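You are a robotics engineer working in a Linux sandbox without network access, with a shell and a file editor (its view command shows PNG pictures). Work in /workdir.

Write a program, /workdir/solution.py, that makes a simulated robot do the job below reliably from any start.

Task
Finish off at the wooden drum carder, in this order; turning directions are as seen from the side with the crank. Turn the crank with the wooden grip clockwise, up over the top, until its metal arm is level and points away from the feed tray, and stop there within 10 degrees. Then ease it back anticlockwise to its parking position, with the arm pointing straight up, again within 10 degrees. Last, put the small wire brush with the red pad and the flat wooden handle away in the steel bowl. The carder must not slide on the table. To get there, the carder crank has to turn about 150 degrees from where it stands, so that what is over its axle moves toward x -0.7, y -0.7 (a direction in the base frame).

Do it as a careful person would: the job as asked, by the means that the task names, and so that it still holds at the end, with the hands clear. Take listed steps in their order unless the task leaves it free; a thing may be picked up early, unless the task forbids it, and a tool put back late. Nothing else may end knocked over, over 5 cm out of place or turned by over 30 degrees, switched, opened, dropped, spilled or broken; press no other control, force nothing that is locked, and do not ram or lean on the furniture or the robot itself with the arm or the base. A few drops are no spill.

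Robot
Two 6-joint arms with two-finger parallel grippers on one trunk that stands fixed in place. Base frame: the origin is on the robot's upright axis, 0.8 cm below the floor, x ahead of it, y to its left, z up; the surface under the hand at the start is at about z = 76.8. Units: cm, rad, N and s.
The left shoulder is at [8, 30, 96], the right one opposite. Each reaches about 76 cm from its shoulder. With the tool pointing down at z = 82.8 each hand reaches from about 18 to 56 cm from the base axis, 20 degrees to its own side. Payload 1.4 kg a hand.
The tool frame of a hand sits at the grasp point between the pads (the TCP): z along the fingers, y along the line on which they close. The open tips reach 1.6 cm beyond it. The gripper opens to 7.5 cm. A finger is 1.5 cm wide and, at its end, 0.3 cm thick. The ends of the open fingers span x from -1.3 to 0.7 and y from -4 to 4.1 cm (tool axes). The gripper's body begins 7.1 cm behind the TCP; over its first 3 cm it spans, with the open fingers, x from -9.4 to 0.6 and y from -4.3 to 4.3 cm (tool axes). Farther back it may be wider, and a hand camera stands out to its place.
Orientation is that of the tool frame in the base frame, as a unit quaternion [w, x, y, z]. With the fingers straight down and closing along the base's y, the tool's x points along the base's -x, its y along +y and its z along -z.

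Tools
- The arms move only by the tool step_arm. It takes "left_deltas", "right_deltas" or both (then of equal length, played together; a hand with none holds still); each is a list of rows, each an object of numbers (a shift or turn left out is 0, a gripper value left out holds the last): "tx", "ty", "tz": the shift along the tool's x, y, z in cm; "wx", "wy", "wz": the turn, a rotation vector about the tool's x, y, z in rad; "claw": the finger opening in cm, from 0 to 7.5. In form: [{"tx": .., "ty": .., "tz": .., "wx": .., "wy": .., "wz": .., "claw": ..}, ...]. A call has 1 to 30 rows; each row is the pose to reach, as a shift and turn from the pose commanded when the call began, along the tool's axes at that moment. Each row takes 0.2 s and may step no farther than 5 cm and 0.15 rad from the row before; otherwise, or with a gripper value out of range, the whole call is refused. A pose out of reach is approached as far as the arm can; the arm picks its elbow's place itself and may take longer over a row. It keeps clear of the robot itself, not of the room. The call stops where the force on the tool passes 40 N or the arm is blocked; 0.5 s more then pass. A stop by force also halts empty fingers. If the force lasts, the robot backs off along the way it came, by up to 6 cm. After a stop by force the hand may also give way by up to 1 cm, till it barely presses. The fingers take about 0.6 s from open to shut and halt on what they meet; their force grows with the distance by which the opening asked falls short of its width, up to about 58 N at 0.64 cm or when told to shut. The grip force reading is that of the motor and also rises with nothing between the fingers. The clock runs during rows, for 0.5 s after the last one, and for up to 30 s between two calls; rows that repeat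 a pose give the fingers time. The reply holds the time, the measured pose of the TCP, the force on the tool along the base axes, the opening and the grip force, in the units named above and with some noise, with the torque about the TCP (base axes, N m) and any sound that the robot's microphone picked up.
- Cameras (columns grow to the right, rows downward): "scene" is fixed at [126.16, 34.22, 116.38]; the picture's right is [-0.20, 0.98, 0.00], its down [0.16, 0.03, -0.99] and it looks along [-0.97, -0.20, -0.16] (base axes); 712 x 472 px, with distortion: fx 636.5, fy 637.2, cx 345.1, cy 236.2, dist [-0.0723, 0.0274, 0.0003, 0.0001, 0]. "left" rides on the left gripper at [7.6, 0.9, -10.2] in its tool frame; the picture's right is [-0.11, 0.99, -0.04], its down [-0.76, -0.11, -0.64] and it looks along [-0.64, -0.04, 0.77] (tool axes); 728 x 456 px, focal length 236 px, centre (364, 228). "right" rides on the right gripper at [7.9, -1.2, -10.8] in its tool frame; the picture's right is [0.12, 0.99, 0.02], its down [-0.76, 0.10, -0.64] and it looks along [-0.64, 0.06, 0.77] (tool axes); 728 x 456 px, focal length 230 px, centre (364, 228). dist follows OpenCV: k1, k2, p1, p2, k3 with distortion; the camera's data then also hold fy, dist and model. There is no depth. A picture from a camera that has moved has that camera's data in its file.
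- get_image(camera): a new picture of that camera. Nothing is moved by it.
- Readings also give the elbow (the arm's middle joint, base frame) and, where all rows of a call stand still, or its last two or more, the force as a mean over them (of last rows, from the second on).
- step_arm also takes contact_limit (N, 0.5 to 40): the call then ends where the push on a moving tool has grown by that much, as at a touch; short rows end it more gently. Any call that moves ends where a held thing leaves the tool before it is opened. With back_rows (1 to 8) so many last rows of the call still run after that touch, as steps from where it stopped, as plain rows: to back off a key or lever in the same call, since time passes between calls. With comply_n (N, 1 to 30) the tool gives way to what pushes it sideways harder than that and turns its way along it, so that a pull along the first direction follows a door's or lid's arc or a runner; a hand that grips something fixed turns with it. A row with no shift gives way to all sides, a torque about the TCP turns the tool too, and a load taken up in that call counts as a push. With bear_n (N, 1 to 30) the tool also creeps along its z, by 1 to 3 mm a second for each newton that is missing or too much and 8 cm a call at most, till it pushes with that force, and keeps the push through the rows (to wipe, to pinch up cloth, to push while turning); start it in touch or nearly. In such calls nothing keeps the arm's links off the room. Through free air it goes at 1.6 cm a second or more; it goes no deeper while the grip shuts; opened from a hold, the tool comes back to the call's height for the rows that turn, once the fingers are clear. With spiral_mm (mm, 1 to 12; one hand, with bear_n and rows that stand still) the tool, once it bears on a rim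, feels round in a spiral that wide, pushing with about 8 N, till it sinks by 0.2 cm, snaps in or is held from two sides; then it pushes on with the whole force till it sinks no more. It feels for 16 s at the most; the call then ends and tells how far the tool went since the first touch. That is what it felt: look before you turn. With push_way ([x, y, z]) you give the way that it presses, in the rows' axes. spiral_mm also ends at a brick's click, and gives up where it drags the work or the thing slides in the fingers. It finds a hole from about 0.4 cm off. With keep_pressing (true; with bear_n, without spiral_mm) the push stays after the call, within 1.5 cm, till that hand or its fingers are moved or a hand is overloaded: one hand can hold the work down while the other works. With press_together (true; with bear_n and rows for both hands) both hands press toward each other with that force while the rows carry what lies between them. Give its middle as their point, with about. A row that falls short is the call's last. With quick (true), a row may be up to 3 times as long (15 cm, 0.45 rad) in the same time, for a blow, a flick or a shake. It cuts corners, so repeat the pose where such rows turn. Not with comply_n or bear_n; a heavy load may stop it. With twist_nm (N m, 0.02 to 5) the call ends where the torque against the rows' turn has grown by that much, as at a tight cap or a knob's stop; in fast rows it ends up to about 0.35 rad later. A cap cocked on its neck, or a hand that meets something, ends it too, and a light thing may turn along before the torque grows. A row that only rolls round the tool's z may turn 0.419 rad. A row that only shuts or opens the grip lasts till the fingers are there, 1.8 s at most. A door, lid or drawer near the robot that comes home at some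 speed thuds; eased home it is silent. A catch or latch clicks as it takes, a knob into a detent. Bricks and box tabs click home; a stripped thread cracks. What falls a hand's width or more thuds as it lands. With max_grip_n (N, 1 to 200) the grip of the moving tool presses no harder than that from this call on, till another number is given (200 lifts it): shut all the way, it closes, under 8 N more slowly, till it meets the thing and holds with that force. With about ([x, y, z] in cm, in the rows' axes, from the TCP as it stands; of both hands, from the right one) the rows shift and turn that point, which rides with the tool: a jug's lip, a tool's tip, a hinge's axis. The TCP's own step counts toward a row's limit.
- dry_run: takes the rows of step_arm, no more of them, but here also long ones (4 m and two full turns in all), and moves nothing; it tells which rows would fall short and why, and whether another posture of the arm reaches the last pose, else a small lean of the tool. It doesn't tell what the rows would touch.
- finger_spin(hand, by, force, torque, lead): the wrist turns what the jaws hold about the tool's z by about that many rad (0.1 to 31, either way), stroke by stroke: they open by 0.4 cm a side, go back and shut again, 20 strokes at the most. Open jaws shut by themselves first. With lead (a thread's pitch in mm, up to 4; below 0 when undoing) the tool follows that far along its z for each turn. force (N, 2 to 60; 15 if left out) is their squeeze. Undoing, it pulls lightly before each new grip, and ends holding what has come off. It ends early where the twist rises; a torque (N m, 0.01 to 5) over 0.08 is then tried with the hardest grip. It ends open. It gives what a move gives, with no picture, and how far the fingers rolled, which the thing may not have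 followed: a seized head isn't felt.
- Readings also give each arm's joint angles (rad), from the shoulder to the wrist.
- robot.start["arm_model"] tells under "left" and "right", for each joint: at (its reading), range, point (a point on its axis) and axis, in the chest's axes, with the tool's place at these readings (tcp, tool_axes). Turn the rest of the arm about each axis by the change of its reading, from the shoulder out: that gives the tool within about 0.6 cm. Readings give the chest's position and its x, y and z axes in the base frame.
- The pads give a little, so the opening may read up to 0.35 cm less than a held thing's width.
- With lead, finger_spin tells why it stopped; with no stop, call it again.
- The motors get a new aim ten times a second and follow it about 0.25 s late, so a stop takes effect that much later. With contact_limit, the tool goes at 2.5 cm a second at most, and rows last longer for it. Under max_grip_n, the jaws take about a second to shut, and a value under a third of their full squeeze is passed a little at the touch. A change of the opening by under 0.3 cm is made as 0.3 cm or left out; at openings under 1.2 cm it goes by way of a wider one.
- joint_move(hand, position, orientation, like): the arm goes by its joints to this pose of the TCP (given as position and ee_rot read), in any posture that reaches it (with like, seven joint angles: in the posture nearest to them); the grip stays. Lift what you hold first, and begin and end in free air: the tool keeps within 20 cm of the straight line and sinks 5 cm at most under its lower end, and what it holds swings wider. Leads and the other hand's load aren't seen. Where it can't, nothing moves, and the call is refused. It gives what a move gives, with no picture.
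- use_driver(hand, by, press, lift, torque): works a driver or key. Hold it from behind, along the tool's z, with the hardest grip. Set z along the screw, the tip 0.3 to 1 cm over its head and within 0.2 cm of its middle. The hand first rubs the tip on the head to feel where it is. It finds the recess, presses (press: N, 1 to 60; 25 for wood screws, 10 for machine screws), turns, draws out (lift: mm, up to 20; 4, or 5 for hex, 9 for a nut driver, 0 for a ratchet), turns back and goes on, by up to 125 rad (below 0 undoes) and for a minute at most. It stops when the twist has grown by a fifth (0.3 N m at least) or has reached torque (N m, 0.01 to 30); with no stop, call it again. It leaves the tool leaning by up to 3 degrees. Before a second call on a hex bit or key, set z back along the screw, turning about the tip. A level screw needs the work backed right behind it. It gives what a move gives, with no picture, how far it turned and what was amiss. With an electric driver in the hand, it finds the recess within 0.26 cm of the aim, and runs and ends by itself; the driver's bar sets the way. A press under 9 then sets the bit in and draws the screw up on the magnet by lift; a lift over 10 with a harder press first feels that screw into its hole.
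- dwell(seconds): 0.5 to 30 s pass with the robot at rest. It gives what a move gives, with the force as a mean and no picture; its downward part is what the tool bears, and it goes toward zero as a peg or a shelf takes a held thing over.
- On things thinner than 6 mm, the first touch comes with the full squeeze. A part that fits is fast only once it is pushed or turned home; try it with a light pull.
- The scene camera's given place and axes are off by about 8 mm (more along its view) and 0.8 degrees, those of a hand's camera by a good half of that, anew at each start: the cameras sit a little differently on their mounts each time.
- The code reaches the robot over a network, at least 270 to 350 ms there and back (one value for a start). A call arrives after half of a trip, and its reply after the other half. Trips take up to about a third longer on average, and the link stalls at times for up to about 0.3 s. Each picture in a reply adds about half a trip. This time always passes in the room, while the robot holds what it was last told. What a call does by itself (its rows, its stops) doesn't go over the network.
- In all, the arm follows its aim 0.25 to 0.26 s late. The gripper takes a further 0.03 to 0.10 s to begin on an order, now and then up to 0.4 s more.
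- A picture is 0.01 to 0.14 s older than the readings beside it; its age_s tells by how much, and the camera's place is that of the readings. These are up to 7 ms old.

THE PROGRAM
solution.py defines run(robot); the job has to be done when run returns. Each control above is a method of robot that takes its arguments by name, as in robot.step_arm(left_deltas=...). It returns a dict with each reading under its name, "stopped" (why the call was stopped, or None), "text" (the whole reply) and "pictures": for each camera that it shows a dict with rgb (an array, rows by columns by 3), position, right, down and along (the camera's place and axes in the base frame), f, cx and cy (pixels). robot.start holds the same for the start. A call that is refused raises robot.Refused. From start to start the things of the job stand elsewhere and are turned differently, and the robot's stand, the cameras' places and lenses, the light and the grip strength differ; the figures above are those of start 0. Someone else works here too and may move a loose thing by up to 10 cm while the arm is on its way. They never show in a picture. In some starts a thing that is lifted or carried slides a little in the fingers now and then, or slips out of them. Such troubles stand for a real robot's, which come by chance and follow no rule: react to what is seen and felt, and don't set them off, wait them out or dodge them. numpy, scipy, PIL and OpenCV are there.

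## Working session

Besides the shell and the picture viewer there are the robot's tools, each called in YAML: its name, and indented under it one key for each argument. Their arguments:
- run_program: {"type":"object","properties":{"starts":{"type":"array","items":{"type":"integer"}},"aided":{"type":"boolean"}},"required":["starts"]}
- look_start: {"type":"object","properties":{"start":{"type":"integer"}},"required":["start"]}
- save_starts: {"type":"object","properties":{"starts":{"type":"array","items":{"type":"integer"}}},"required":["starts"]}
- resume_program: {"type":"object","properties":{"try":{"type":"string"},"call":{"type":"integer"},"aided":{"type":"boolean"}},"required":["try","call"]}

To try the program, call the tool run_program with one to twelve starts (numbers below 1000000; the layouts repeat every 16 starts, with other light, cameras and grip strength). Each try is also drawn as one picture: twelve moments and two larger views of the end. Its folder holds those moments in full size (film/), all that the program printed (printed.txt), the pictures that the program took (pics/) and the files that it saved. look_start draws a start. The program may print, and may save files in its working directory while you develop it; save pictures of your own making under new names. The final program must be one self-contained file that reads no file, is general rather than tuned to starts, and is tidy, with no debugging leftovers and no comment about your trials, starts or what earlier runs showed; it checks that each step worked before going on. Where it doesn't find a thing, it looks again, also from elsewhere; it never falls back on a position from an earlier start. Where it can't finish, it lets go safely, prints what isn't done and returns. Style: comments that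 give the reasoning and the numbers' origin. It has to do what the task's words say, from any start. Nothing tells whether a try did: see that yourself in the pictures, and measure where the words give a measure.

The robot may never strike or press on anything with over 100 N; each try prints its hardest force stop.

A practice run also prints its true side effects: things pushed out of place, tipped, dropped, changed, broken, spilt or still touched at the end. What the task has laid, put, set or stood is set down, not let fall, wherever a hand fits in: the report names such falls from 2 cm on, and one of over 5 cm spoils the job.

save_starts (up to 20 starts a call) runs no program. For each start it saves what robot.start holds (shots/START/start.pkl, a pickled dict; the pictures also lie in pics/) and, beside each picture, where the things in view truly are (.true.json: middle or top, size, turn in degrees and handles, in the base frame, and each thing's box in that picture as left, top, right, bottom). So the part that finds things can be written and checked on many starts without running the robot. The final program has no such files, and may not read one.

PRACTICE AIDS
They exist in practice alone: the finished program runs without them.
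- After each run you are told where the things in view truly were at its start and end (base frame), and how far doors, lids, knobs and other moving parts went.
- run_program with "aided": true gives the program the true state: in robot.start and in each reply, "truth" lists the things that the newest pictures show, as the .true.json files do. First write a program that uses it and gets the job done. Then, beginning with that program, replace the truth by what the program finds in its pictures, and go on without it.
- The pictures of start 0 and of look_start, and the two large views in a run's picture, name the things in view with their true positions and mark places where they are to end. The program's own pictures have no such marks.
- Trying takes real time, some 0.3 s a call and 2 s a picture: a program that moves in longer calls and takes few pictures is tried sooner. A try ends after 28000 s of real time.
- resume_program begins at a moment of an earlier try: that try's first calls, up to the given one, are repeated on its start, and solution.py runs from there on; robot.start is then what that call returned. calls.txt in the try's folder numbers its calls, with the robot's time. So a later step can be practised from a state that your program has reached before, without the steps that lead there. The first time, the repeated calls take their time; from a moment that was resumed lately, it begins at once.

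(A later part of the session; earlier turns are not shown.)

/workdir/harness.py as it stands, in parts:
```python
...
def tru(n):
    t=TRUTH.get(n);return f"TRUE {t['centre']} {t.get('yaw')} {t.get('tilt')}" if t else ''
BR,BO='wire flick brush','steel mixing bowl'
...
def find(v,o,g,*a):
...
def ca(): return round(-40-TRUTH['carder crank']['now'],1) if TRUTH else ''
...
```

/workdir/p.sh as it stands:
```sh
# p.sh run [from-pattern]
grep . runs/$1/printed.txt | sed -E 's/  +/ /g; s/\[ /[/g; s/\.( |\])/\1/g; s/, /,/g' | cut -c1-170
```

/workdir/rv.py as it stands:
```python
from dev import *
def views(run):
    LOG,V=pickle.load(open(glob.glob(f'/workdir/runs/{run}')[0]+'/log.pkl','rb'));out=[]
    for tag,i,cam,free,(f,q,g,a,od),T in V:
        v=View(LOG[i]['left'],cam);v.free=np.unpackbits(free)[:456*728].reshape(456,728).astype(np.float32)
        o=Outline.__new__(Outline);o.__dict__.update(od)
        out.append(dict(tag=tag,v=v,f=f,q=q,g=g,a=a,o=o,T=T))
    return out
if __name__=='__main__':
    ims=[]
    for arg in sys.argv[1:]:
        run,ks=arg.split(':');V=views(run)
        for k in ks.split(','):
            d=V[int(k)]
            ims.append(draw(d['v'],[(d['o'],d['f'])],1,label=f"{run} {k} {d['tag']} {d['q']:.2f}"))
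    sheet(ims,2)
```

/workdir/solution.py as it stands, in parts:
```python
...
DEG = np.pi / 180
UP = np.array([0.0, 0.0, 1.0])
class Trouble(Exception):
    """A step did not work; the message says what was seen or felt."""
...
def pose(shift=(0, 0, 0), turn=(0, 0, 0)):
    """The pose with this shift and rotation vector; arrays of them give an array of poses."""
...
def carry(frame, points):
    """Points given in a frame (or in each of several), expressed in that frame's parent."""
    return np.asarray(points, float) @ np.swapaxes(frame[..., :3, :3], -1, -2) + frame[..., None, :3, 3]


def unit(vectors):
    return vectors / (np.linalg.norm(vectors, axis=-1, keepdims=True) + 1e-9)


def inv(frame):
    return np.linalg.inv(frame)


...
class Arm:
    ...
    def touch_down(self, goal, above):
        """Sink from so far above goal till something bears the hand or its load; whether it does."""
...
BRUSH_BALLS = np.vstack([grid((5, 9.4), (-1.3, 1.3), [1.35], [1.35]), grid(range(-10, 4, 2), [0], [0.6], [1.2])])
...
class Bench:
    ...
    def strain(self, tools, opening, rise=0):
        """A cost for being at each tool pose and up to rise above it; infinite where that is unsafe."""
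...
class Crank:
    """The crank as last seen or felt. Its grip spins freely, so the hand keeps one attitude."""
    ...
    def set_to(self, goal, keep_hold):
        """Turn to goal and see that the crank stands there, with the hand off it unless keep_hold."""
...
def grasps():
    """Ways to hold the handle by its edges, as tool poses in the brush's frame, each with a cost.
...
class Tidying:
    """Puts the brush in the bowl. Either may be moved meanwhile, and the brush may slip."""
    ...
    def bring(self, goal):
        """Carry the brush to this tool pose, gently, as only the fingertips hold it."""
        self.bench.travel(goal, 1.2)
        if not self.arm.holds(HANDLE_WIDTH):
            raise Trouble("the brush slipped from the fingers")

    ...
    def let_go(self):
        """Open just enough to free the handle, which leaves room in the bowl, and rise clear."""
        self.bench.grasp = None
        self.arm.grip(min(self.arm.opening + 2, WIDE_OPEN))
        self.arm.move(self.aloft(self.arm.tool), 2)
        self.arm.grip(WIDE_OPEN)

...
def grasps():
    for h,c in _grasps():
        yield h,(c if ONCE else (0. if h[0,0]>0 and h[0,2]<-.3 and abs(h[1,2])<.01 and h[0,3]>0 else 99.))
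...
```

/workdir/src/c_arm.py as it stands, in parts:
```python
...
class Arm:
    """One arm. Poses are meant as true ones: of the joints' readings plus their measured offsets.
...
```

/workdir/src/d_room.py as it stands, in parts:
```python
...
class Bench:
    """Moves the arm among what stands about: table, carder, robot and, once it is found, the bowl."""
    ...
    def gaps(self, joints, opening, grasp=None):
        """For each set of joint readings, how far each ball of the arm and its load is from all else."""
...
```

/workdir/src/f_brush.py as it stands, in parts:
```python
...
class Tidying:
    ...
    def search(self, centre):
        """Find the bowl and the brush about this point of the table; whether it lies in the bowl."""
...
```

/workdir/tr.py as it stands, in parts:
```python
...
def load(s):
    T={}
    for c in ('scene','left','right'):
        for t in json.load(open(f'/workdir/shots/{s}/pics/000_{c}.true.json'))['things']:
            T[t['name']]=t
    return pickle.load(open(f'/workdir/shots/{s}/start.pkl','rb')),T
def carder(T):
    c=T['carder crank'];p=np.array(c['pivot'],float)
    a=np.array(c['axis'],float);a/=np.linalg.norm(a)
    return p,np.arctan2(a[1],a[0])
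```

```bash
cd /workdir && python3 su.py 021; for s in 96 82 86 87 88 91; do echo $s $(sh p.sh 021_start$s | sed -n '/SHOVED/,$p' | grep plan_pick | cut -d' ' -f3-); done
```

```text
021_start82 first_sight 87 | find_88 88 | see 88 86 72 79 82 73 74 88 | bowl search 77 76 73 | brush search 89 88 88 | brush 82 86 85 83 56 85 83 62 | bowl 85 73 78 77
   crank .46/.23(-.1) .59/.20(-1.7) .55/.22(-.8) .54/.22(+.1) .54/.23(+.1) .59/.18(+.0) .60/.21(+.0) .60/.20(-.1) piv 0 -0 5 5 2 1 1 0 touch T0.38 T0.49 T0.4 T0.88  [-0. 0.26 0.14 0.93 0.69 4.79]
      c65 MOVED brush [43.0, 1.4, 77.3] [44.6, 10.5, 77.3]
      SHOVED 0.9519648833398786 TRUE [46.1, 11.4, 77.3] -124.0 0 TRUE [60.6, 14.6, 80.6] -155.0 0 -1.6
      Backing off: test.
      c142 MOVED brush [62.5, 18.1, 84.1] [63.3, 18.7, 83.8]
021_start86 first_sight 89 | find_88 87 | see 86 86 83 79 79 75 84 88 | bowl search 88 90 82 | brush search 89 84 73 | brush 84 75 83 80 72 84 82 65 | bowl 73 58 65 78
   crank .48/.25(-1.1) .59/.22(-.2) .59/.28(-.6) .54/.31(+.5) .54/.31(+.6) .61/.22(+.0) .61/.21(-.1) .61/.21(-.3) piv -1 1 5 5 2 4 4 3 touch T1.08 T0.78 T1.18 T2.24  [-0. 0.35 0.14 0.84 0.9 1.83]
      c65 MOVED brush [39.7, 0.9, 77.1] [38.1, -4.6, 77.2]
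      SHOVED 0.7172084660049376 TRUE [45.8, -5.0, 77.1] -146.0 0 TRUE [56.3, 17.3, 80.5] -150.0 0 -1.9
      Backing off: test.
      c114 MOVED brush [45.8, -5.0, 77.1] [45.4, -4.4, 77.1]
021_start87 first_sight 87 | find_89 82 | see 80 69 75 69 69 56 63 76 | bowl search 87 91 82 | brush search 89 88 88 | brush 77 82 65 84 69 81 79 74 | bowl 85 64 67 80
   crank .52/.25(+.2) .66/.23(-1.3) .58/.26(-.7) .58/.28(+.4) .57/.27(+.4) .58/.31(+.1) .64/.32(+.3) .65/.25(-.4) piv 0 -0 5 5 3 2 2 1 touch T0.68 T0.74 T0.88 T1.13  [ 0. 0.07 -0.23 -2.79 -0.1 -0.43]
      SHOVED -1 TRUE [41.5, 0.3, 77.0] -131.0 0 TRUE [60.5, 13.7, 80.4] -130.0 0 -2.0
      Backing off: test.
      c95 MOVED brush [41.5, 0.3, 77.0] [42.8, 8.9, 77.0]
      c111 MOVED brush [42.9, 9.4, 77.0] [42.4, 9.8, 77.0]
      c135 MOVED brush [62.8, 17.1, 83.8] [62.7, 17.8, 83.4]
021_start88 first_sight 89 | find_88 85 | see 85 78 62 66 67 53 61 83 | bowl search 89 89 90 80 | brush search 87 88 87 86 | brush 84 85 70 81 84 68 83 84 65 | bowl 81 64 69 76
   crank .53/.27(+.0) .63/.23(-2.2) .57/.24(-1.1) .59/.25(+.3) .59/.24(+.1) .56/.31(+2.6) .53/.32(-.1) .60/.23(-.5) piv 4 5 4 4 1 4 3 2 touch T0.7 T0.62 T0.96 T0.88 T1.82  [-0. 0.66 0.36 0.57 -1.16 -0.3 ]
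      SHOVED -1 TRUE [34.4, -14.2, 77.1] -136.0 0 TRUE [51.6, 1.0, 80.4] -149.0 0 -3.5
      Backing off: test.
      Backing off: the brush has been moved from between the fingers.
021_start91 first_sight 88 | find_88 89 | see 89 86 82 83 80 80 87 89 | bowl search 79 80 75 | brush search 88 89 78 | brush 86 86 66 85 85 80 | bowl 84 61 71 78
   crank .49/.27(-.8) .61/.24(-.5) .61/.28(-.6) .61/.29(+.3) .61/.31(+.2) .61/.21(+.0) .59/.23(+.1) .63/.24(+.1) piv -0 -0 9 8 1 0 -0 -2 touch T0.08 T0.29 T0.74 T0.63  [-0. -0.02 -0.26 -2.56 0.31 -1.69]
      SHOVED 0.6665487597318585 TRUE [45.2, -0.1, 76.6] -147.0 0 TRUE [53.6, 27.5, 79.9] -138.0 0 -0.3
      Backing off: test.
      c143 MOVED brush [54.8, 31.3, 83.2] [54.9, 32.0, 83.0]
021_start96 first_sight 86 | find_88 86 | see 86 78 72 71 71 73 82 84 | bowl search 87 87 78 | brush search 81 86 83 | brush 83 76 84 83 76 84 84 76 | bowl 79 64 72 79
   crank .52/.26(-.2) .62/.24(-.6) .63/.29(-1.1) .61/.32(-.2) .61/.31(+.0) .64/.24(+.0) .65/.25(-.1) .61/.24(-.3) piv -0 -1 5 4 2 1 1 -0 touch T0.39 T0.2 T0.5 T0.95  [ 0. 0.03 0.3 5.79 -0.62 -1.78]
      c67 MOVED brush [42.2, 8.6, 78.1] [36.7, 5.7, 78.1]
      SHOVED 2.2643659615341183 TRUE [47.6, 1.5, 78.1] -156.0 0 TRUE [58.2, 26.3, 81.5] -148.0 0 -1.5
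      Backing off: test.
      c148 MOVED brush [59.3, 30.2, 84.9] [59.3, 30.9, 84.6]
96 [-2.6 -0.2 1.7][-179 -8 174]
82 [-2.6 -0.2 1.7][-179 -8 174]
86 [-2.8 -0.2 1.7][180 0 174]
87 [-2.8 -0.2 1.7][180 0 174] [-2.8 -0.2 1.7][180 0 174]
88 [-2.8 -0.2 1.7][180 0 174] [-2.8 -0.2 1.7][180 0 174]
91 [-2.8 -0.3 1.7][-180 0 168]
```

```bash
cd /workdir && cat > shove.py <<'E'

# dev only: set the brush down at a tight spot once, to test taking it from there
_place=Tidying.place;ONCE=[];TARGET=[];_plan=Tidying.plan_picking
import io,contextlib
def plan(s):
    if ONCE: return _plan(s)
    b=s.bench;at=s.spot;H,C=map(np.array,zip(*grasps()))
    if not TARGET:
        rng=np.random.default_rng(int(abs(s.arm.offsets[3])*1e6));best=(-1,at)
        for i in range(24):
            d=unit(rng.normal(size=3)*(.3,.7,0)+(1,0,0))*rng.uniform(7,13);s.spot=pose(d)@at@pose(turn=UP*rng.normal()*.2);s.roomy_spot=at
            B=carry(s.spot,BRUSH_BALLS[:,:3])
            if np.linalg.norm(carry(inv(b.bowl),B)[:,:2],axis=1).min()<8.5: continue
            if not np.isfinite((b.strain(s.spot@H,5.5,10)+b.strain(at@H,5.5,10)).min()): continue
            with suppress(Trouble),contextlib.redirect_stdout(io.StringIO()):
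                k=b.strain((s.spot@_plan(s))[None],5.5,10)[0]
                if k>best[0]: best=k,s.spot
        TARGET.extend(best);s.spot=at
    s.roomy_spot=at
    return H[(b.strain(TARGET[1]@H,5.5,10)+b.strain(at@H,5.5,10)+C).argmin()]
def place(s):
    if ONCE: return _place(s)
    g=TARGET[1]@s.bench.grasp;ONCE.append(1)
    s.bring(pose(1.5*UP)@g);s.arm.touch_down(g,1.5);s.let_go()
    print('SHOVED',round(TARGET[0],1),tru(BR),tru(BO),ca());raise Trouble('test')
Tidying.place=place;Tidying.plan_picking=plan
_kp=Crank.keep_parked;KN=[]
def kp(s):
    print('strayed? before',ca())
    if not KN and s.carder[1,3]>-9:
        KN.append(1);s.find();s.set_to((-28 if s.carder[0,3]>66.5 else 25)*DEG,False)
    _kp(s)
Crank.keep_parked=kp
E
cat src/*.py harness.py shove.py > solution.py
```

```text
(no output)
```

run_program:
  starts: [96,82,85,87,91]
  aided: true

```text
start 96: the program ran to its end; ended at 501 s after 293 calls; force stops 0; side effects: none; picture: runs/022_start96/film.png
truly, at the start (base frame, cm): carder crank middle [66.7, -0.7, 91.6], turned to -100.0 degrees (shut 0.0, open 360.0); wire flick brush middle [42.2, 8.6, 78.1], turned -148.0 degrees; steel mixing bowl middle [58.2, 26.3, 81.5], turned -148.0 degrees; doffer pin middle [33.0, -39.5, 77.7], turned 10.0 degrees; white packing brush middle [55.0, -29.8, 79.6], turned -60.0 degrees; flat screwdriver middle [26.7, -55.5, 78.4], turned 4.0 degrees; wooden crank grip middle [66.0, 6.9, 94.5], turned to -0.0 degrees (shut 0.0, open 360.0); carding drum middle [75.6, -11.8, 90.3], turned to -100.0 degrees (shut 0.0, open 360.0)
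truly, at the end (base frame, cm): carder crank middle [65.3, -2.3, 92.9], turned to -41.9 degrees (shut 0.0, open 360.0); wire flick brush middle [61.5, 29.6, 84.6], turned -134.0 degrees; steel mixing bowl middle [58.2, 26.2, 81.5], turned -148.0 degrees; wooden crank grip middle [61.2, 1.8, 98.8], turned to -192.6 degrees (shut 0.0, open 360.0); doffer pin middle [33.0, -39.5, 77.7], turned 10.0 degrees; flat screwdriver middle [26.7, -55.5, 78.4], turned 4.0 degrees; carding drum middle [75.6, -11.8, 90.4], turned to -41.9 degrees (shut 0.0, open 360.0); drum carder middle [85.7, -2.2, 88.6], turned -133.0 degrees; small carding roller middle [89.0, -3.3, 91.4], turned to 11.2 degrees (shut 0.0, open 360.0); sponge middle [5.0, -76.0, 92.2]; white packing brush middle [55.0, -29.8, 79.6], turned -60.0 degrees; kitchen scale tare button middle [40.3, -76.8, 78.7], slid to -0.0 (shut 0.0, open 0.2); rust and gold wool fleece middle [94.8, 9.1, 86.9], its own corners [[96.7, 24.9, 86.9], [79.2, 5.9, 86.7], [92.9, -6.7, 86.9], [110.4, 12.3, 86.9]], 100% lying open; idler pulley middle [79.3, -28.2, 90.3], turned to 40.2 degrees (shut 0.0, open 360.0)
truly, parts that move: carder crank turns from 0 (shut) to 360 (open) degrees: -100 at the start, -100 to 49.2 on the way, -41.9 at the end; wooden crank grip turns from 0 (shut) to 360 (open) degrees: -0 at the start, -192.6 to -0 on the way, -192.6 at the end; carding drum turns from 0 (shut) to 360 (open) degrees: -100 at the start, -100 to 49.2 on the way, -41.9 at the end; small carding roller turns from 0 (shut) to 360 (open) degrees: 26.8 at the start, -13.2 to 26.8 on the way, 11.2 at the end; kitchen scale tare button slides from 0 (shut) to 2 (open) mm: -0 at the start, -0 to -0 on the way, -0 at the end; idler pulley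 turns from 0 (shut) to 360 (open) degrees: 40.4 at the start, 40.2 to 40.4 on the way, 40.2 at the end

start 82: the program ran to its end; ended at 296 s after 163 calls; force stops 0; side effects: none; picture: runs/022_start82/film.png
truly, at the start (base frame, cm): carder crank middle [67.7, -11.3, 90.7], turned to -100.0 degrees (shut 0.0, open 360.0); wire flick brush middle [43.0, 1.4, 77.3], turned -119.0 degrees; steel mixing bowl middle [60.6, 14.6, 80.6], turned -155.0 degrees; doffer pin middle [38.7, -45.4, 76.8], turned 0.0 degrees; white packing brush middle [54.3, -38.6, 78.7], turned -70.0 degrees; carding drum middle [75.5, -23.2, 89.4], turned to -100.0 degrees (shut 0.0, open 360.0); wooden crank grip middle [67.8, -3.6, 93.7], turned to -0.0 degrees (shut 0.0, open 360.0); flat screwdriver middle [15.2, -62.2, 77.6], turned -117.0 degrees
truly, at the end (base frame, cm): carder crank middle [66.0, -12.8, 92.0], turned to -38.1 degrees (shut 0.0, open 360.0); wire flick brush middle [63.0, 18.5, 83.7], turned -120.0 degrees; steel mixing bowl middle [60.6, 14.4, 80.6], turned -152.0 degrees; wooden crank grip middle [62.1, -8.7, 97.9], turned to -63.3 degrees (shut 0.0, open 360.0); doffer pin middle [38.7, -45.4, 76.8], turned 0.0 degrees; flat screwdriver middle [15.2, -62.2, 77.6], turned -117.0 degrees; white packing brush middle [54.3, -38.6, 78.7], turned -70.0 degrees; carding drum middle [75.5, -23.2, 89.5], turned to -38.1 degrees (shut 0.0, open 360.0); drum carder middle [86.5, -14.6, 87.7], turned -138.0 degrees; sponge middle [-0.8, -80.5, 91.4]; small carding roller middle [89.7, -16.0, 90.5], turned to 10.2 degrees (shut 0.0, open 360.0)
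truly, parts that move: carder crank turns from 0 (shut) to 360 (open) degrees: -100 at the start, -100 to 48.7 on the way, -38.1 at the end; carding drum turns from 0 (shut) to 360 (open) degrees: -100 at the start, -100 to 48.7 on the way, -38.1 at the end; wooden crank grip turns from 0 (shut) to 360 (open) degrees: -0 at the start, -149 to -0 on the way, -63.3 at the end; small carding roller turns from 0 (shut) to 360 (open) degrees: 26.8 at the start, -13.1 to 26.8 on the way, 10.2 at the end

start 85: the program ran to its end; ended at 289 s after 163 calls; force stops 0; side effects: none; picture: runs/022_start85/film.png
truly, at the start (base frame, cm): carder crank middle [56.5, -21.4, 90.6], turned to -100.0 degrees (shut 0.0, open 360.0); wire flick brush middle [33.1, -9.3, 77.1], turned -137.0 degrees; steel mixing bowl middle [51.8, 5.2, 80.5], turned -154.0 degrees; wooden crank grip middle [56.9, -13.8, 93.5], turned to -0.0 degrees (shut 0.0, open 360.0); white packing brush middle [39.9, -47.7, 78.5], turned -49.0 degrees; carding drum middle [63.8, -33.6, 89.3], turned to -100.0 degrees (shut 0.0, open 360.0); idler pulley middle [65.2, -50.4, 89.3], turned to 95.9 degrees (shut 0.0, open 360.0); drum carder middle [75.1, -25.5, 87.5], turned -141.0 degrees; small carding roller middle [78.3, -27.0, 90.3], turned to 26.8 degrees (shut 0.0, open 360.0)
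truly, at the end (base frame, cm): carder crank middle [54.7, -22.9, 91.9], turned to -38.4 degrees (shut 0.0, open 360.0); wire flick brush middle [54.2, 9.2, 83.5], turned -121.0 degrees; steel mixing bowl middle [51.8, 5.1, 80.5], turned -153.0 degrees; wooden crank grip middle [51.0, -18.6, 97.8], turned to -64.1 degrees (shut 0.0, open 360.0); doffer pin middle [27.7, -61.5, 76.6], turned -32.0 degrees; white packing brush middle [39.9, -47.7, 78.5], turned -49.0 degrees; flat screwdriver middle [9.9, -62.3, 77.3], turned -107.0 degrees; carding drum middle [63.7, -33.6, 89.4], turned to -38.4 degrees (shut 0.0, open 360.0); idler pulley middle [65.2, -50.4, 89.3], turned to 36.9 degrees (shut 0.0, open 360.0); drum carder middle [75.1, -25.5, 87.5], turned -141.0 degrees
truly, parts that move: carder crank turns from 0 (shut) to 360 (open) degrees: -100 at the start, -100.2 to 49 on the way, -38.4 at the end; wooden crank grip turns from 0 (shut) to 360 (open) degrees: -0 at the start, -149.7 to -0 on the way, -64.1 at the end; carding drum turns from 0 (shut) to 360 (open) degrees: -100 at the start, -100.2 to 49 on the way, -38.4 at the end; idler pulley turns from 0 (shut) to 360 (open) degrees: 95.9 at the start, -47 to 96.1 on the way, 36.9 at the end; small carding roller turns from 0 (shut) to 360 (open) degrees: 26.8 at the start, -13.1 to 26.9 on the way, 10.3 at the end

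start 87: the program ran to its end; ended at 270 s after 146 calls; force stops 0; side effects: none; picture: runs/022_start87/film.png
truly, at the start (base frame, cm): carder crank middle [65.7, -13.6, 90.5], turned to -100.0 degrees (shut 0.0, open 360.0); wire flick brush middle [41.3, 0.5, 77.0], turned -131.0 degrees; steel mixing bowl middle [60.5, 13.7, 80.4], turned -130.0 degrees; doffer pin middle [28.4, -49.1, 76.6], turned -111.0 degrees; white packing brush middle [50.8, -39.0, 78.4], turned -39.0 degrees; carding drum middle [73.0, -25.8, 89.2], turned to -100.0 degrees (shut 0.0, open 360.0); wooden crank grip middle [66.1, -6.0, 93.4], turned to -0.0 degrees (shut 0.0, open 360.0); idler pulley middle [74.4, -42.6, 89.2], turned to 95.9 degrees (shut 0.0, open 360.0)
truly, at the end (base frame, cm): carder crank middle [63.9, -15.1, 91.8], turned to -37.9 degrees (shut 0.0, open 360.0); wire flick brush middle [62.5, 17.4, 83.6], turned -119.0 degrees; steel mixing bowl middle [60.5, 13.7, 80.4], turned -130.0 degrees; wooden crank grip middle [60.2, -10.8, 97.7], turned to -63.8 degrees (shut 0.0, open 360.0); doffer pin middle [28.4, -49.1, 76.6], turned -111.0 degrees; flat screwdriver middle [12.8, -56.1, 77.1], turned -119.0 degrees; white packing brush middle [50.8, -39.0, 78.4], turned -39.0 degrees; carding drum middle [72.9, -25.8, 89.3], turned to -37.9 degrees (shut 0.0, open 360.0); drum carder middle [84.3, -17.7, 87.4], turned -141.0 degrees; small carding roller middle [87.5, -19.2, 90.2], turned to 10.2 degrees (shut 0.0, open 360.0)
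truly, parts that move: carder crank turns from 0 (shut) to 360 (open) degrees: -100 at the start, -100 to 50 on the way, -37.9 at the end; carding drum turns from 0 (shut) to 360 (open) degrees: -100 at the start, -100 to 50 on the way, -37.9 at the end; wooden crank grip turns from 0 (shut) to 360 (open) degrees: -0 at the start, -150.3 to -0 on the way, -63.8 at the end; idler pulley turns from 0 (shut) to 360 (open) degrees: 95.9 at the start, -47.9 to 95.9 on the way, 36.4 at the end; small carding roller turns from 0 (shut) to 360 (open) degrees: 26.8 at the start, -13.4 to 26.8 on the way, 10.2 at the end

start 91: the program ran to its end; ended at 330 s after 193 calls; force stops 0; side effects: none; picture: runs/022_start91/film.png
truly, at the start (base frame, cm): carder crank middle [64.7, 2.0, 90.0], turned to -100.0 degrees (shut 0.0, open 360.0); wire flick brush middle [39.8, 9.1, 76.6], turned -125.0 degrees; steel mixing bowl middle [53.6, 27.5, 79.9], turned -138.0 degrees; doffer pin middle [40.9, -33.1, 76.1], turned -43.0 degrees; white packing brush middle [55.3, -26.9, 78.0], turned -37.0 degrees; wooden crank grip middle [63.5, 9.6, 93.0], turned to -0.0 degrees (shut 0.0, open 360.0); flat screwdriver middle [23.8, -58.8, 76.8], turned -10.0 degrees; idler pulley middle [79.3, -24.6, 88.7], turned to 95.9 degrees (shut 0.0, open 360.0); carding drum middle [74.4, -8.4, 88.7], turned to -100.0 degrees (shut 0.0, open 360.0)
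truly, at the end (base frame, cm): carder crank middle [63.3, 0.2, 91.3], turned to -38.9 degrees (shut 0.0, open 360.0); wire flick brush middle [54.8, 32.0, 83.0], turned -107.0 degrees; steel mixing bowl middle [53.6, 27.4, 79.9], turned -136.0 degrees; wooden crank grip middle [58.8, 3.7, 97.2], turned to -77.8 degrees (shut 0.0, open 360.0); flat screwdriver middle [23.8, -58.8, 76.8], turned -10.0 degrees; carding drum middle [74.4, -8.5, 88.8], turned to -38.9 degrees (shut 0.0, open 360.0); doffer pin middle [40.9, -33.1, 76.1], turned -43.0 degrees; drum carder middle [83.8, 1.8, 87.0], turned -129.0 degrees; small carding roller middle [87.2, 1.0, 89.8], turned to 10.4 degrees (shut 0.0, open 360.0); sponge middle [8.5, -77.6, 90.6]; rust and gold wool fleece middle [91.8, 13.5, 85.4], its own corners [[92.5, 29.3, 85.4], [76.7, 9.4, 85.2], [91.3, -2.2, 85.3], [107.0, 17.7, 85.4]], 100% lying open; white packing brush middle [55.3, -26.9, 78.0], turned -37.0 degrees; idler pulley middle [79.3, -24.6, 88.7], turned to 37.3 degrees (shut 0.0, open 360.0)
truly, parts that move: carder crank turns from 0 (shut) to 360 (open) degrees: -100 at the start, -100 to 49.6 on the way, -38.9 at the end; wooden crank grip turns from 0 (shut) to 360 (open) degrees: -0 at the start, -149.8 to -0 on the way, -77.8 at the end; idler pulley turns from 0 (shut) to 360 (open) degrees: 95.9 at the start, -47.5 to 95.9 on the way, 37.3 at the end; carding drum turns from 0 (shut) to 360 (open) degrees: -100 at the start, -100 to 49.6 on the way, -38.9 at the end; kitchen scale tare button slides from 0 (shut) to 2 (open) mm: -0 at the start, -0 to -0 on the way, -0 at the end; small carding roller turns from 0 (shut) to 360 (open) degrees: 26.8 at the start, -13.3 to 26.8 on the way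, 10.4 at the end
```

```bash
cd /workdir && python3 su.py 022; for s in 96 82 85 87 91; do echo $s $(sh p.sh 022_start$s | sed -n '/SHOVED/,$p' | grep plan_pick | cut -d' ' -f3-); done
```

```text
022_start82 first_sight 87 | find_88 89 | see 89 84 73 80 78 70 76 88 | bowl search 76 79 77 75 | brush search 89 83 88 87 | brush 83 82 74 61 53 0 85 83 73 | bowl 84 73 81 78
   crank .46/.23(-.6) .60/.20(-2.0) .57/.21(-.7) .55/.22(+.1) .55/.21(+.1) .59/.19(-.1) .61/.21(-.1) .60/.20(+.2) piv 9 8 4 4 1 1 0 0 touch T0.8 T0.89 T0.63 T0.44 T0.84  [-0. 0.26 0.18 1.22 0.96 5.06]
      SHOVED 2.6 TRUE [50.4, -1.7, 77.3] -114.0 0 TRUE [60.6, 14.6, 80.6] -155.0 0 -1.9
      Backing off: test.
      c93 MOVED brush [50.4, -1.7, 77.3] [45.3, 4.0, 77.3]
      Backing off: the fingers missed the brush's handle.
      strayed? before -1.9
022_start85 first_sight 89 | find_88 86 | see 86 81 81 77 78 71 83 84 | bowl search 84 75 81 82 | brush search 89 86 82 83 | brush 81 80 74 85 80 82 83 74 73 | bowl 76 62 71 78
   crank .49/.20(-.3) .56/.23(-.5) .55/.27(-1.1) .56/.29(+.5) .56/.28(+.3) .57/.21(+.1) .59/.19(-.2) .57/.19(+.0) piv 14 13 13 12 7 6 5 2 touch T0.6 T1.38 T1.21 T1.05 T0.86  [-0. -0.01 0.06 1.15 -0.01 0.57]
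      SHOVED 2.8 TRUE [38.5, -17.3, 77.1] -130.0 0 TRUE [51.8, 5.2, 80.5] -154.0 0 -1.6
      Backing off: test.
      Backing off: the fingers missed the brush's handle.
      strayed? before -1.6
022_start87 first_sight 87 | find_88 82 | see 81 67 72 65 65 56 58 78 | bowl search 89 91 85 | brush search 89 73 90 | brush 86 80 77 80 84 72 | bowl 85 56 66 82
   crank .52/.27(-.6) .66/.25(-1.3) .58/.24(-.7) .60/.30(+.6) .59/.30(+.4) .58/.36(+.1) .58/.33(+.4) .65/.27(-.1) piv 5 5 5 6 4 5 5 4 touch T0.9 T0.46 T0.68 T0.73  [-0. 0.14 -0.23 -3.16 -0.01 -0.13]
      SHOVED 3.7 TRUE [49.8, -2.2, 77.0] -151.0 0 TRUE [60.5, 13.7, 80.4] -130.0 0 -2.1
      Backing off: test.
      strayed? before -2.1
022_start91 first_sight 88 | find_88 87 | see 88 88 84 83 82 79 83 88 88 88 78 82 87 89 89 87 83 83 83 | bowl search 76 80 69 | brush search 89 79 77 | brush 84 83 76 83 78 74 | bowl 65 69 71 82
   crank .49/.28(-1.1) .61/.23(-.7) .61/.28(-.5) .60/.31(+.2) .60/.30(+.0) .62/.21(+.1) .62/.21(+.3) .63/.22(+.3) .62/.22(+.1) .62/.23(+.1) .62/.22(-.1) .61/.25(+.0) .60/.23(+.3) .61/.26(+.5) .61/.26(+.4) .60/.25(+.2) .60/.24(+.3) .61/.22(+.0) .59/.22(+.1) piv 4 5 5 5 2 1 1 1 touch T0.43 T0.17 T0.49 T0.9  [ 0. 0.01 -0.27 -2.69 0.3 -1.67]
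      SHOVED 2.7 TRUE [50.7, 5.6, 76.6] -122.0 0 TRUE [53.6, 27.5, 79.9] -138.0 0 0.2
      Backing off: test.
      c132 MOVED brush [55.0, 31.2, 83.3] [54.8, 32.0, 83.0]
      strayed? before 0.2
      The crank has strayed by 27 degrees; parking it again.
022_start96 first_sight 87 | find_87 85 | see 85 79 67 72 72 73 83 83 84 83 72 76 83 85 84 83 79 75 82 | bowl search 88 88 88 86 77 84 | brush search 82 90 88 87 89 89 | brush 82 81 77 84 78 75 81 77 81 75 74 66 78 77 77 | bowl 76 58 72 74
   crank .54/.25(-.5) .60/.23(-.4) .61/.31(-.3) .60/.34(+.4) .59/.34(+.6) .64/.23(+.1) .65/.23(-.2) .58/.25(-.7) .57/.25(-.4) .65/.24(-.3) .64/.24(-.1) .64/.23(-.1) .64/.25(-.1) .63/.28(-.1) .63/.28(-.2) .63/.21(+.1) .64/.26(-.4) .64/.20(-.3) .65/.25(-.3) piv -1 -0 -1 -1 -1 -1 11 11 3 2 1 -0 touch T0.2 T0.14 T2.49 T0.87 T0.64 T0.37 T0.86 T1.3  [ 0. 0.18 0.3 5.16 -0.23 -1.18]
      SHOVED 6.7 TRUE [49.4, 3.1, 78.1] -155.0 0 TRUE [58.2, 26.3, 81.5] -148.0 0 -2.0
      Backing off: test.
      Backing off: the fingers missed the brush's handle.
      Backing off: the fingers missed the brush's handle.
      c161 MOVED brush [50.2, 0.7, 78.1] [50.5, 0.1, 78.1]
      Backing off: the hand has no room to lay the brush in the bowl.
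      c233 MOVED brush [61.2, 28.9, 84.9] [61.5, 29.6, 84.6]
      strayed? before 2.1
      The crank has strayed by 24 degrees; parking it again.
96 [-2.7 -0.5 1.6][-5 -15 -161] [-2.2 -0.7 1.6][0 0 -156] [0.7 -0 1.2][-0 35 180] [-2.4 -0.5 1.6][-2 -8 -162]
82 [-3.3 -0.1 1.5][178 20 174] [-2.6 -0.2 1.7][-179 -8 174]
85 [-2.8 -0.3 1.7][-180 0 168] [-2.8 -0.5 1.6][180 0 162]
87 [-2.8 -0.2 1.7][180 0 174]
91 [-2.6 -0.2 1.7][-179 -8 174]
```

```bash
cd /workdir && cat > t29.py <<'E'
from rv import *
import re
class R:
    def __init__(s,st): s.start=st
r=sys.argv[1];V=views(r);st,T=load(int(r.split('start')[-1])%16);arm=Arm(R(st),'left')
txt=open(f'runs/{r}/printed.txt').read()
arm.offsets=np.array(re.search(r'offs \[(.*?)\]',txt)[1].split(),float)*DEG
b=Bench(arm,[d for d in V if d['tag']=='carder see'][0]['g'])
c=pickle.load(open(f'runs/{r}/calls.pkl','rb'));call={int(m[2]):int(m[1]) for m in re.finditer(r'c(\d+) #(\d+)',txt)}
for k in range(11,len(V)):
    a,e=(V[i]['T']['wooden crank grip']['now'] for i in(k-1,k))
    if abs(a-e)>.5 and 'carder' not in V[k-1]['tag']:
        print(call[k-1],call[k],V[k]['tag'],a,e,V[k]['T']['carder crank']['now'])
        J=np.array([np.array(x['left_joint angles'])[arm.real] for x in c[call[k-1]-2:call[k]] if x['time_s']]);g=b.gaps(J,5.5);g[:,[0,7]]=9;print('  ',g.min(1),g.argmin(1))
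E
python3 t29.py 022_start96; sh p.sh 022_start96 | sed -n '/SHOVED/,/no room/p' | grep -E 'see_brush s2|grip [03]|touch'; sh p.sh 022_start85 | sed -n '/SHOVED/,/aim/p' | grep -E 'see_brush s2|grip [03]|touch'
```

```text
160 188 bowl search -65.4 -186.2 -42.1
   [2.91 2.87 2.74 2.74 5.54 9.   7.48 7.43 6.75 4.54 4.96 5.02 5.04 5.1  5.09 5.03 4.66 4.27 3.91 3.39 3.07 2.98 2.99 2.7  2.63 2.52 6.76 6.72 9.  ] [ 9  9  2  2  2  0  1  8  8 10 12 12 12 12 12  2  2  2  2  2  2  2  2  2  2 17  8  8  0]
209 218 bowl see_bowl -186.2 -191.5 -42.1
   [2.29 2.22 1.91 2.32 1.67 5.25 2.74 6.13 3.87] [ 1  1  1  1 23  8  8  9  9]
c100 #25 brush see_brush s2 q=0.84 vis=0.66 [48.4 2.5 78.5][-155 0 1] TRUE [49.4,3.1,78.1] -155.0 0
c102 #27 brush see_brush s2 q=0.78 vis=0.92 [49.8 2.9 78.5][-154 2 1] TRUE [49.4,3.1,78.1] -155.0 0
c110 touch_down True [0.36 -0.13 2.49] TRUE [49.4,3.1,78.1] -155.0 0 TRUE [58.2,26.3,81.5] -148.0 0
c111 #29 brush see_brush s2 q=0.74 vis=0.73 [49.8 3 78.5][-154 2 0] TRUE [49.4,3.1,78.1] -155.0 0
c112 grip 3.3 -> 3.31 TRUE [49.4,3.1,78.1] -155.0 0
c113 grip 0 -> 0.0 TRUE [49.4,2.9,78.1] -156.0 0
c121 #35 brush see_brush s2 q=0.80 vis=0.52 [47.1 2 78.5][-156 0 0] TRUE [49.4,2.9,78.1] -156.0 0
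c123 #37 brush see_brush s2 q=0.77 vis=0.73 [47.3 2.2 78.5][-156 1 1] TRUE [49.4,2.9,78.1] -156.0 0
c133 touch_down True [0.36 -0.18 0.87] TRUE [49.4,2.9,78.1] -156.0 0 TRUE [58.2,26.3,81.5] -148.0 0
c134 #39 brush see_brush s2 q=0.81 vis=0.68 [47.3 2.2 78.3][-156 1 1] TRUE [49.4,2.9,78.1] -156.0 0
c135 grip 3.3 -> 3.31 TRUE [49.5,2.8,78.1] -156.0 0
c136 grip 0 -> 0.0 TRUE [50.2,0.7,78.1] -156.0 0
c145 #45 brush see_brush s2 q=0.75 vis=0.47 [48.1 -0.1 78.4][-156 2 0] TRUE [50.2,0.7,78.1] -156.0 0
c147 #47 brush see_brush s2 q=0.74 vis=0.74 [47.9 -0 78.3][-156 2 0] TRUE [50.2,0.7,78.1] -156.0 0
c159 touch_down True [0.21 -0.09 0.64] TRUE [50.2,0.7,78.1] -156.0 0 TRUE [58.2,26.3,81.5] -148.0 0
c160 #49 brush see_brush s2 q=0.64 vis=0.85 [47.8 0 78.2][-156 1 -0] TRUE [50.2,0.7,78.1] -156.0 0
c161 grip 3.3 -> 3.27 TRUE [50.5,0.1,78.1] -159.0 0
c162 grip 0 -> 2.32 TRUE [50.6,-0.2,78.2] -157.0 0
c94 #25 brush see_brush s2 q=0.85 vis=0.75 [38.3 -17.6 77.9][-130 -1 0] TRUE [38.5,-17.3,77.1] -130.0 0
c96 #27 brush see_brush s2 q=0.80 vis=0.92 [38.1 -17.7 78 ][-130 -0 0] TRUE [38.5,-17.3,77.1] -130.0 0
c106 touch_down True [0.01 -0.12 1.21] TRUE [38.5,-17.3,77.1] -130.0 0 TRUE [51.8,5.2,80.5] -154.0 0
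c107 #29 brush see_brush s2 q=0.82 vis=0.98 [38.2 -17.6 77.9][-130 -0 1] TRUE [38.5,-17.3,77.1] -130.0 0
c108 grip 3.3 -> 3.3 TRUE [38.5,-17.3,77.1] -130.0 0
c109 grip 0 -> 0.0 TRUE [39.4,-18.1,77.1] -134.0 0
c117 #35 brush see_brush s2 q=0.83 vis=0.68 [39.3 -18.5 77.9][-134 -0 0] TRUE [39.5,-18.1,77.1] -134.0 0
c119 #37 brush see_brush s2 q=0.74 vis=0.87 [38.8 -19.1 77.5][-133 0 0] TRUE [39.5,-18.1,77.1] -134.0 0
c130 touch_down True [-0.09 -0.08 1.05] TRUE [39.5,-18.1,77.1] -134.0 0 TRUE [51.8,5.2,80.5] -154.0 0
c131 #39 brush see_brush s2 q=0.73 vis=0.95 [39.1 -18.4 77.9][-134 0 1] TRUE [39.5,-18.1,77.1] -134.0 0
c132 grip 3.3 -> 3.31 TRUE [39.5,-18.1,77.1] -134.0 0
c133 grip 0 -> 2.39 TRUE [39.6,-18.2,77.5] -134.0 8
```

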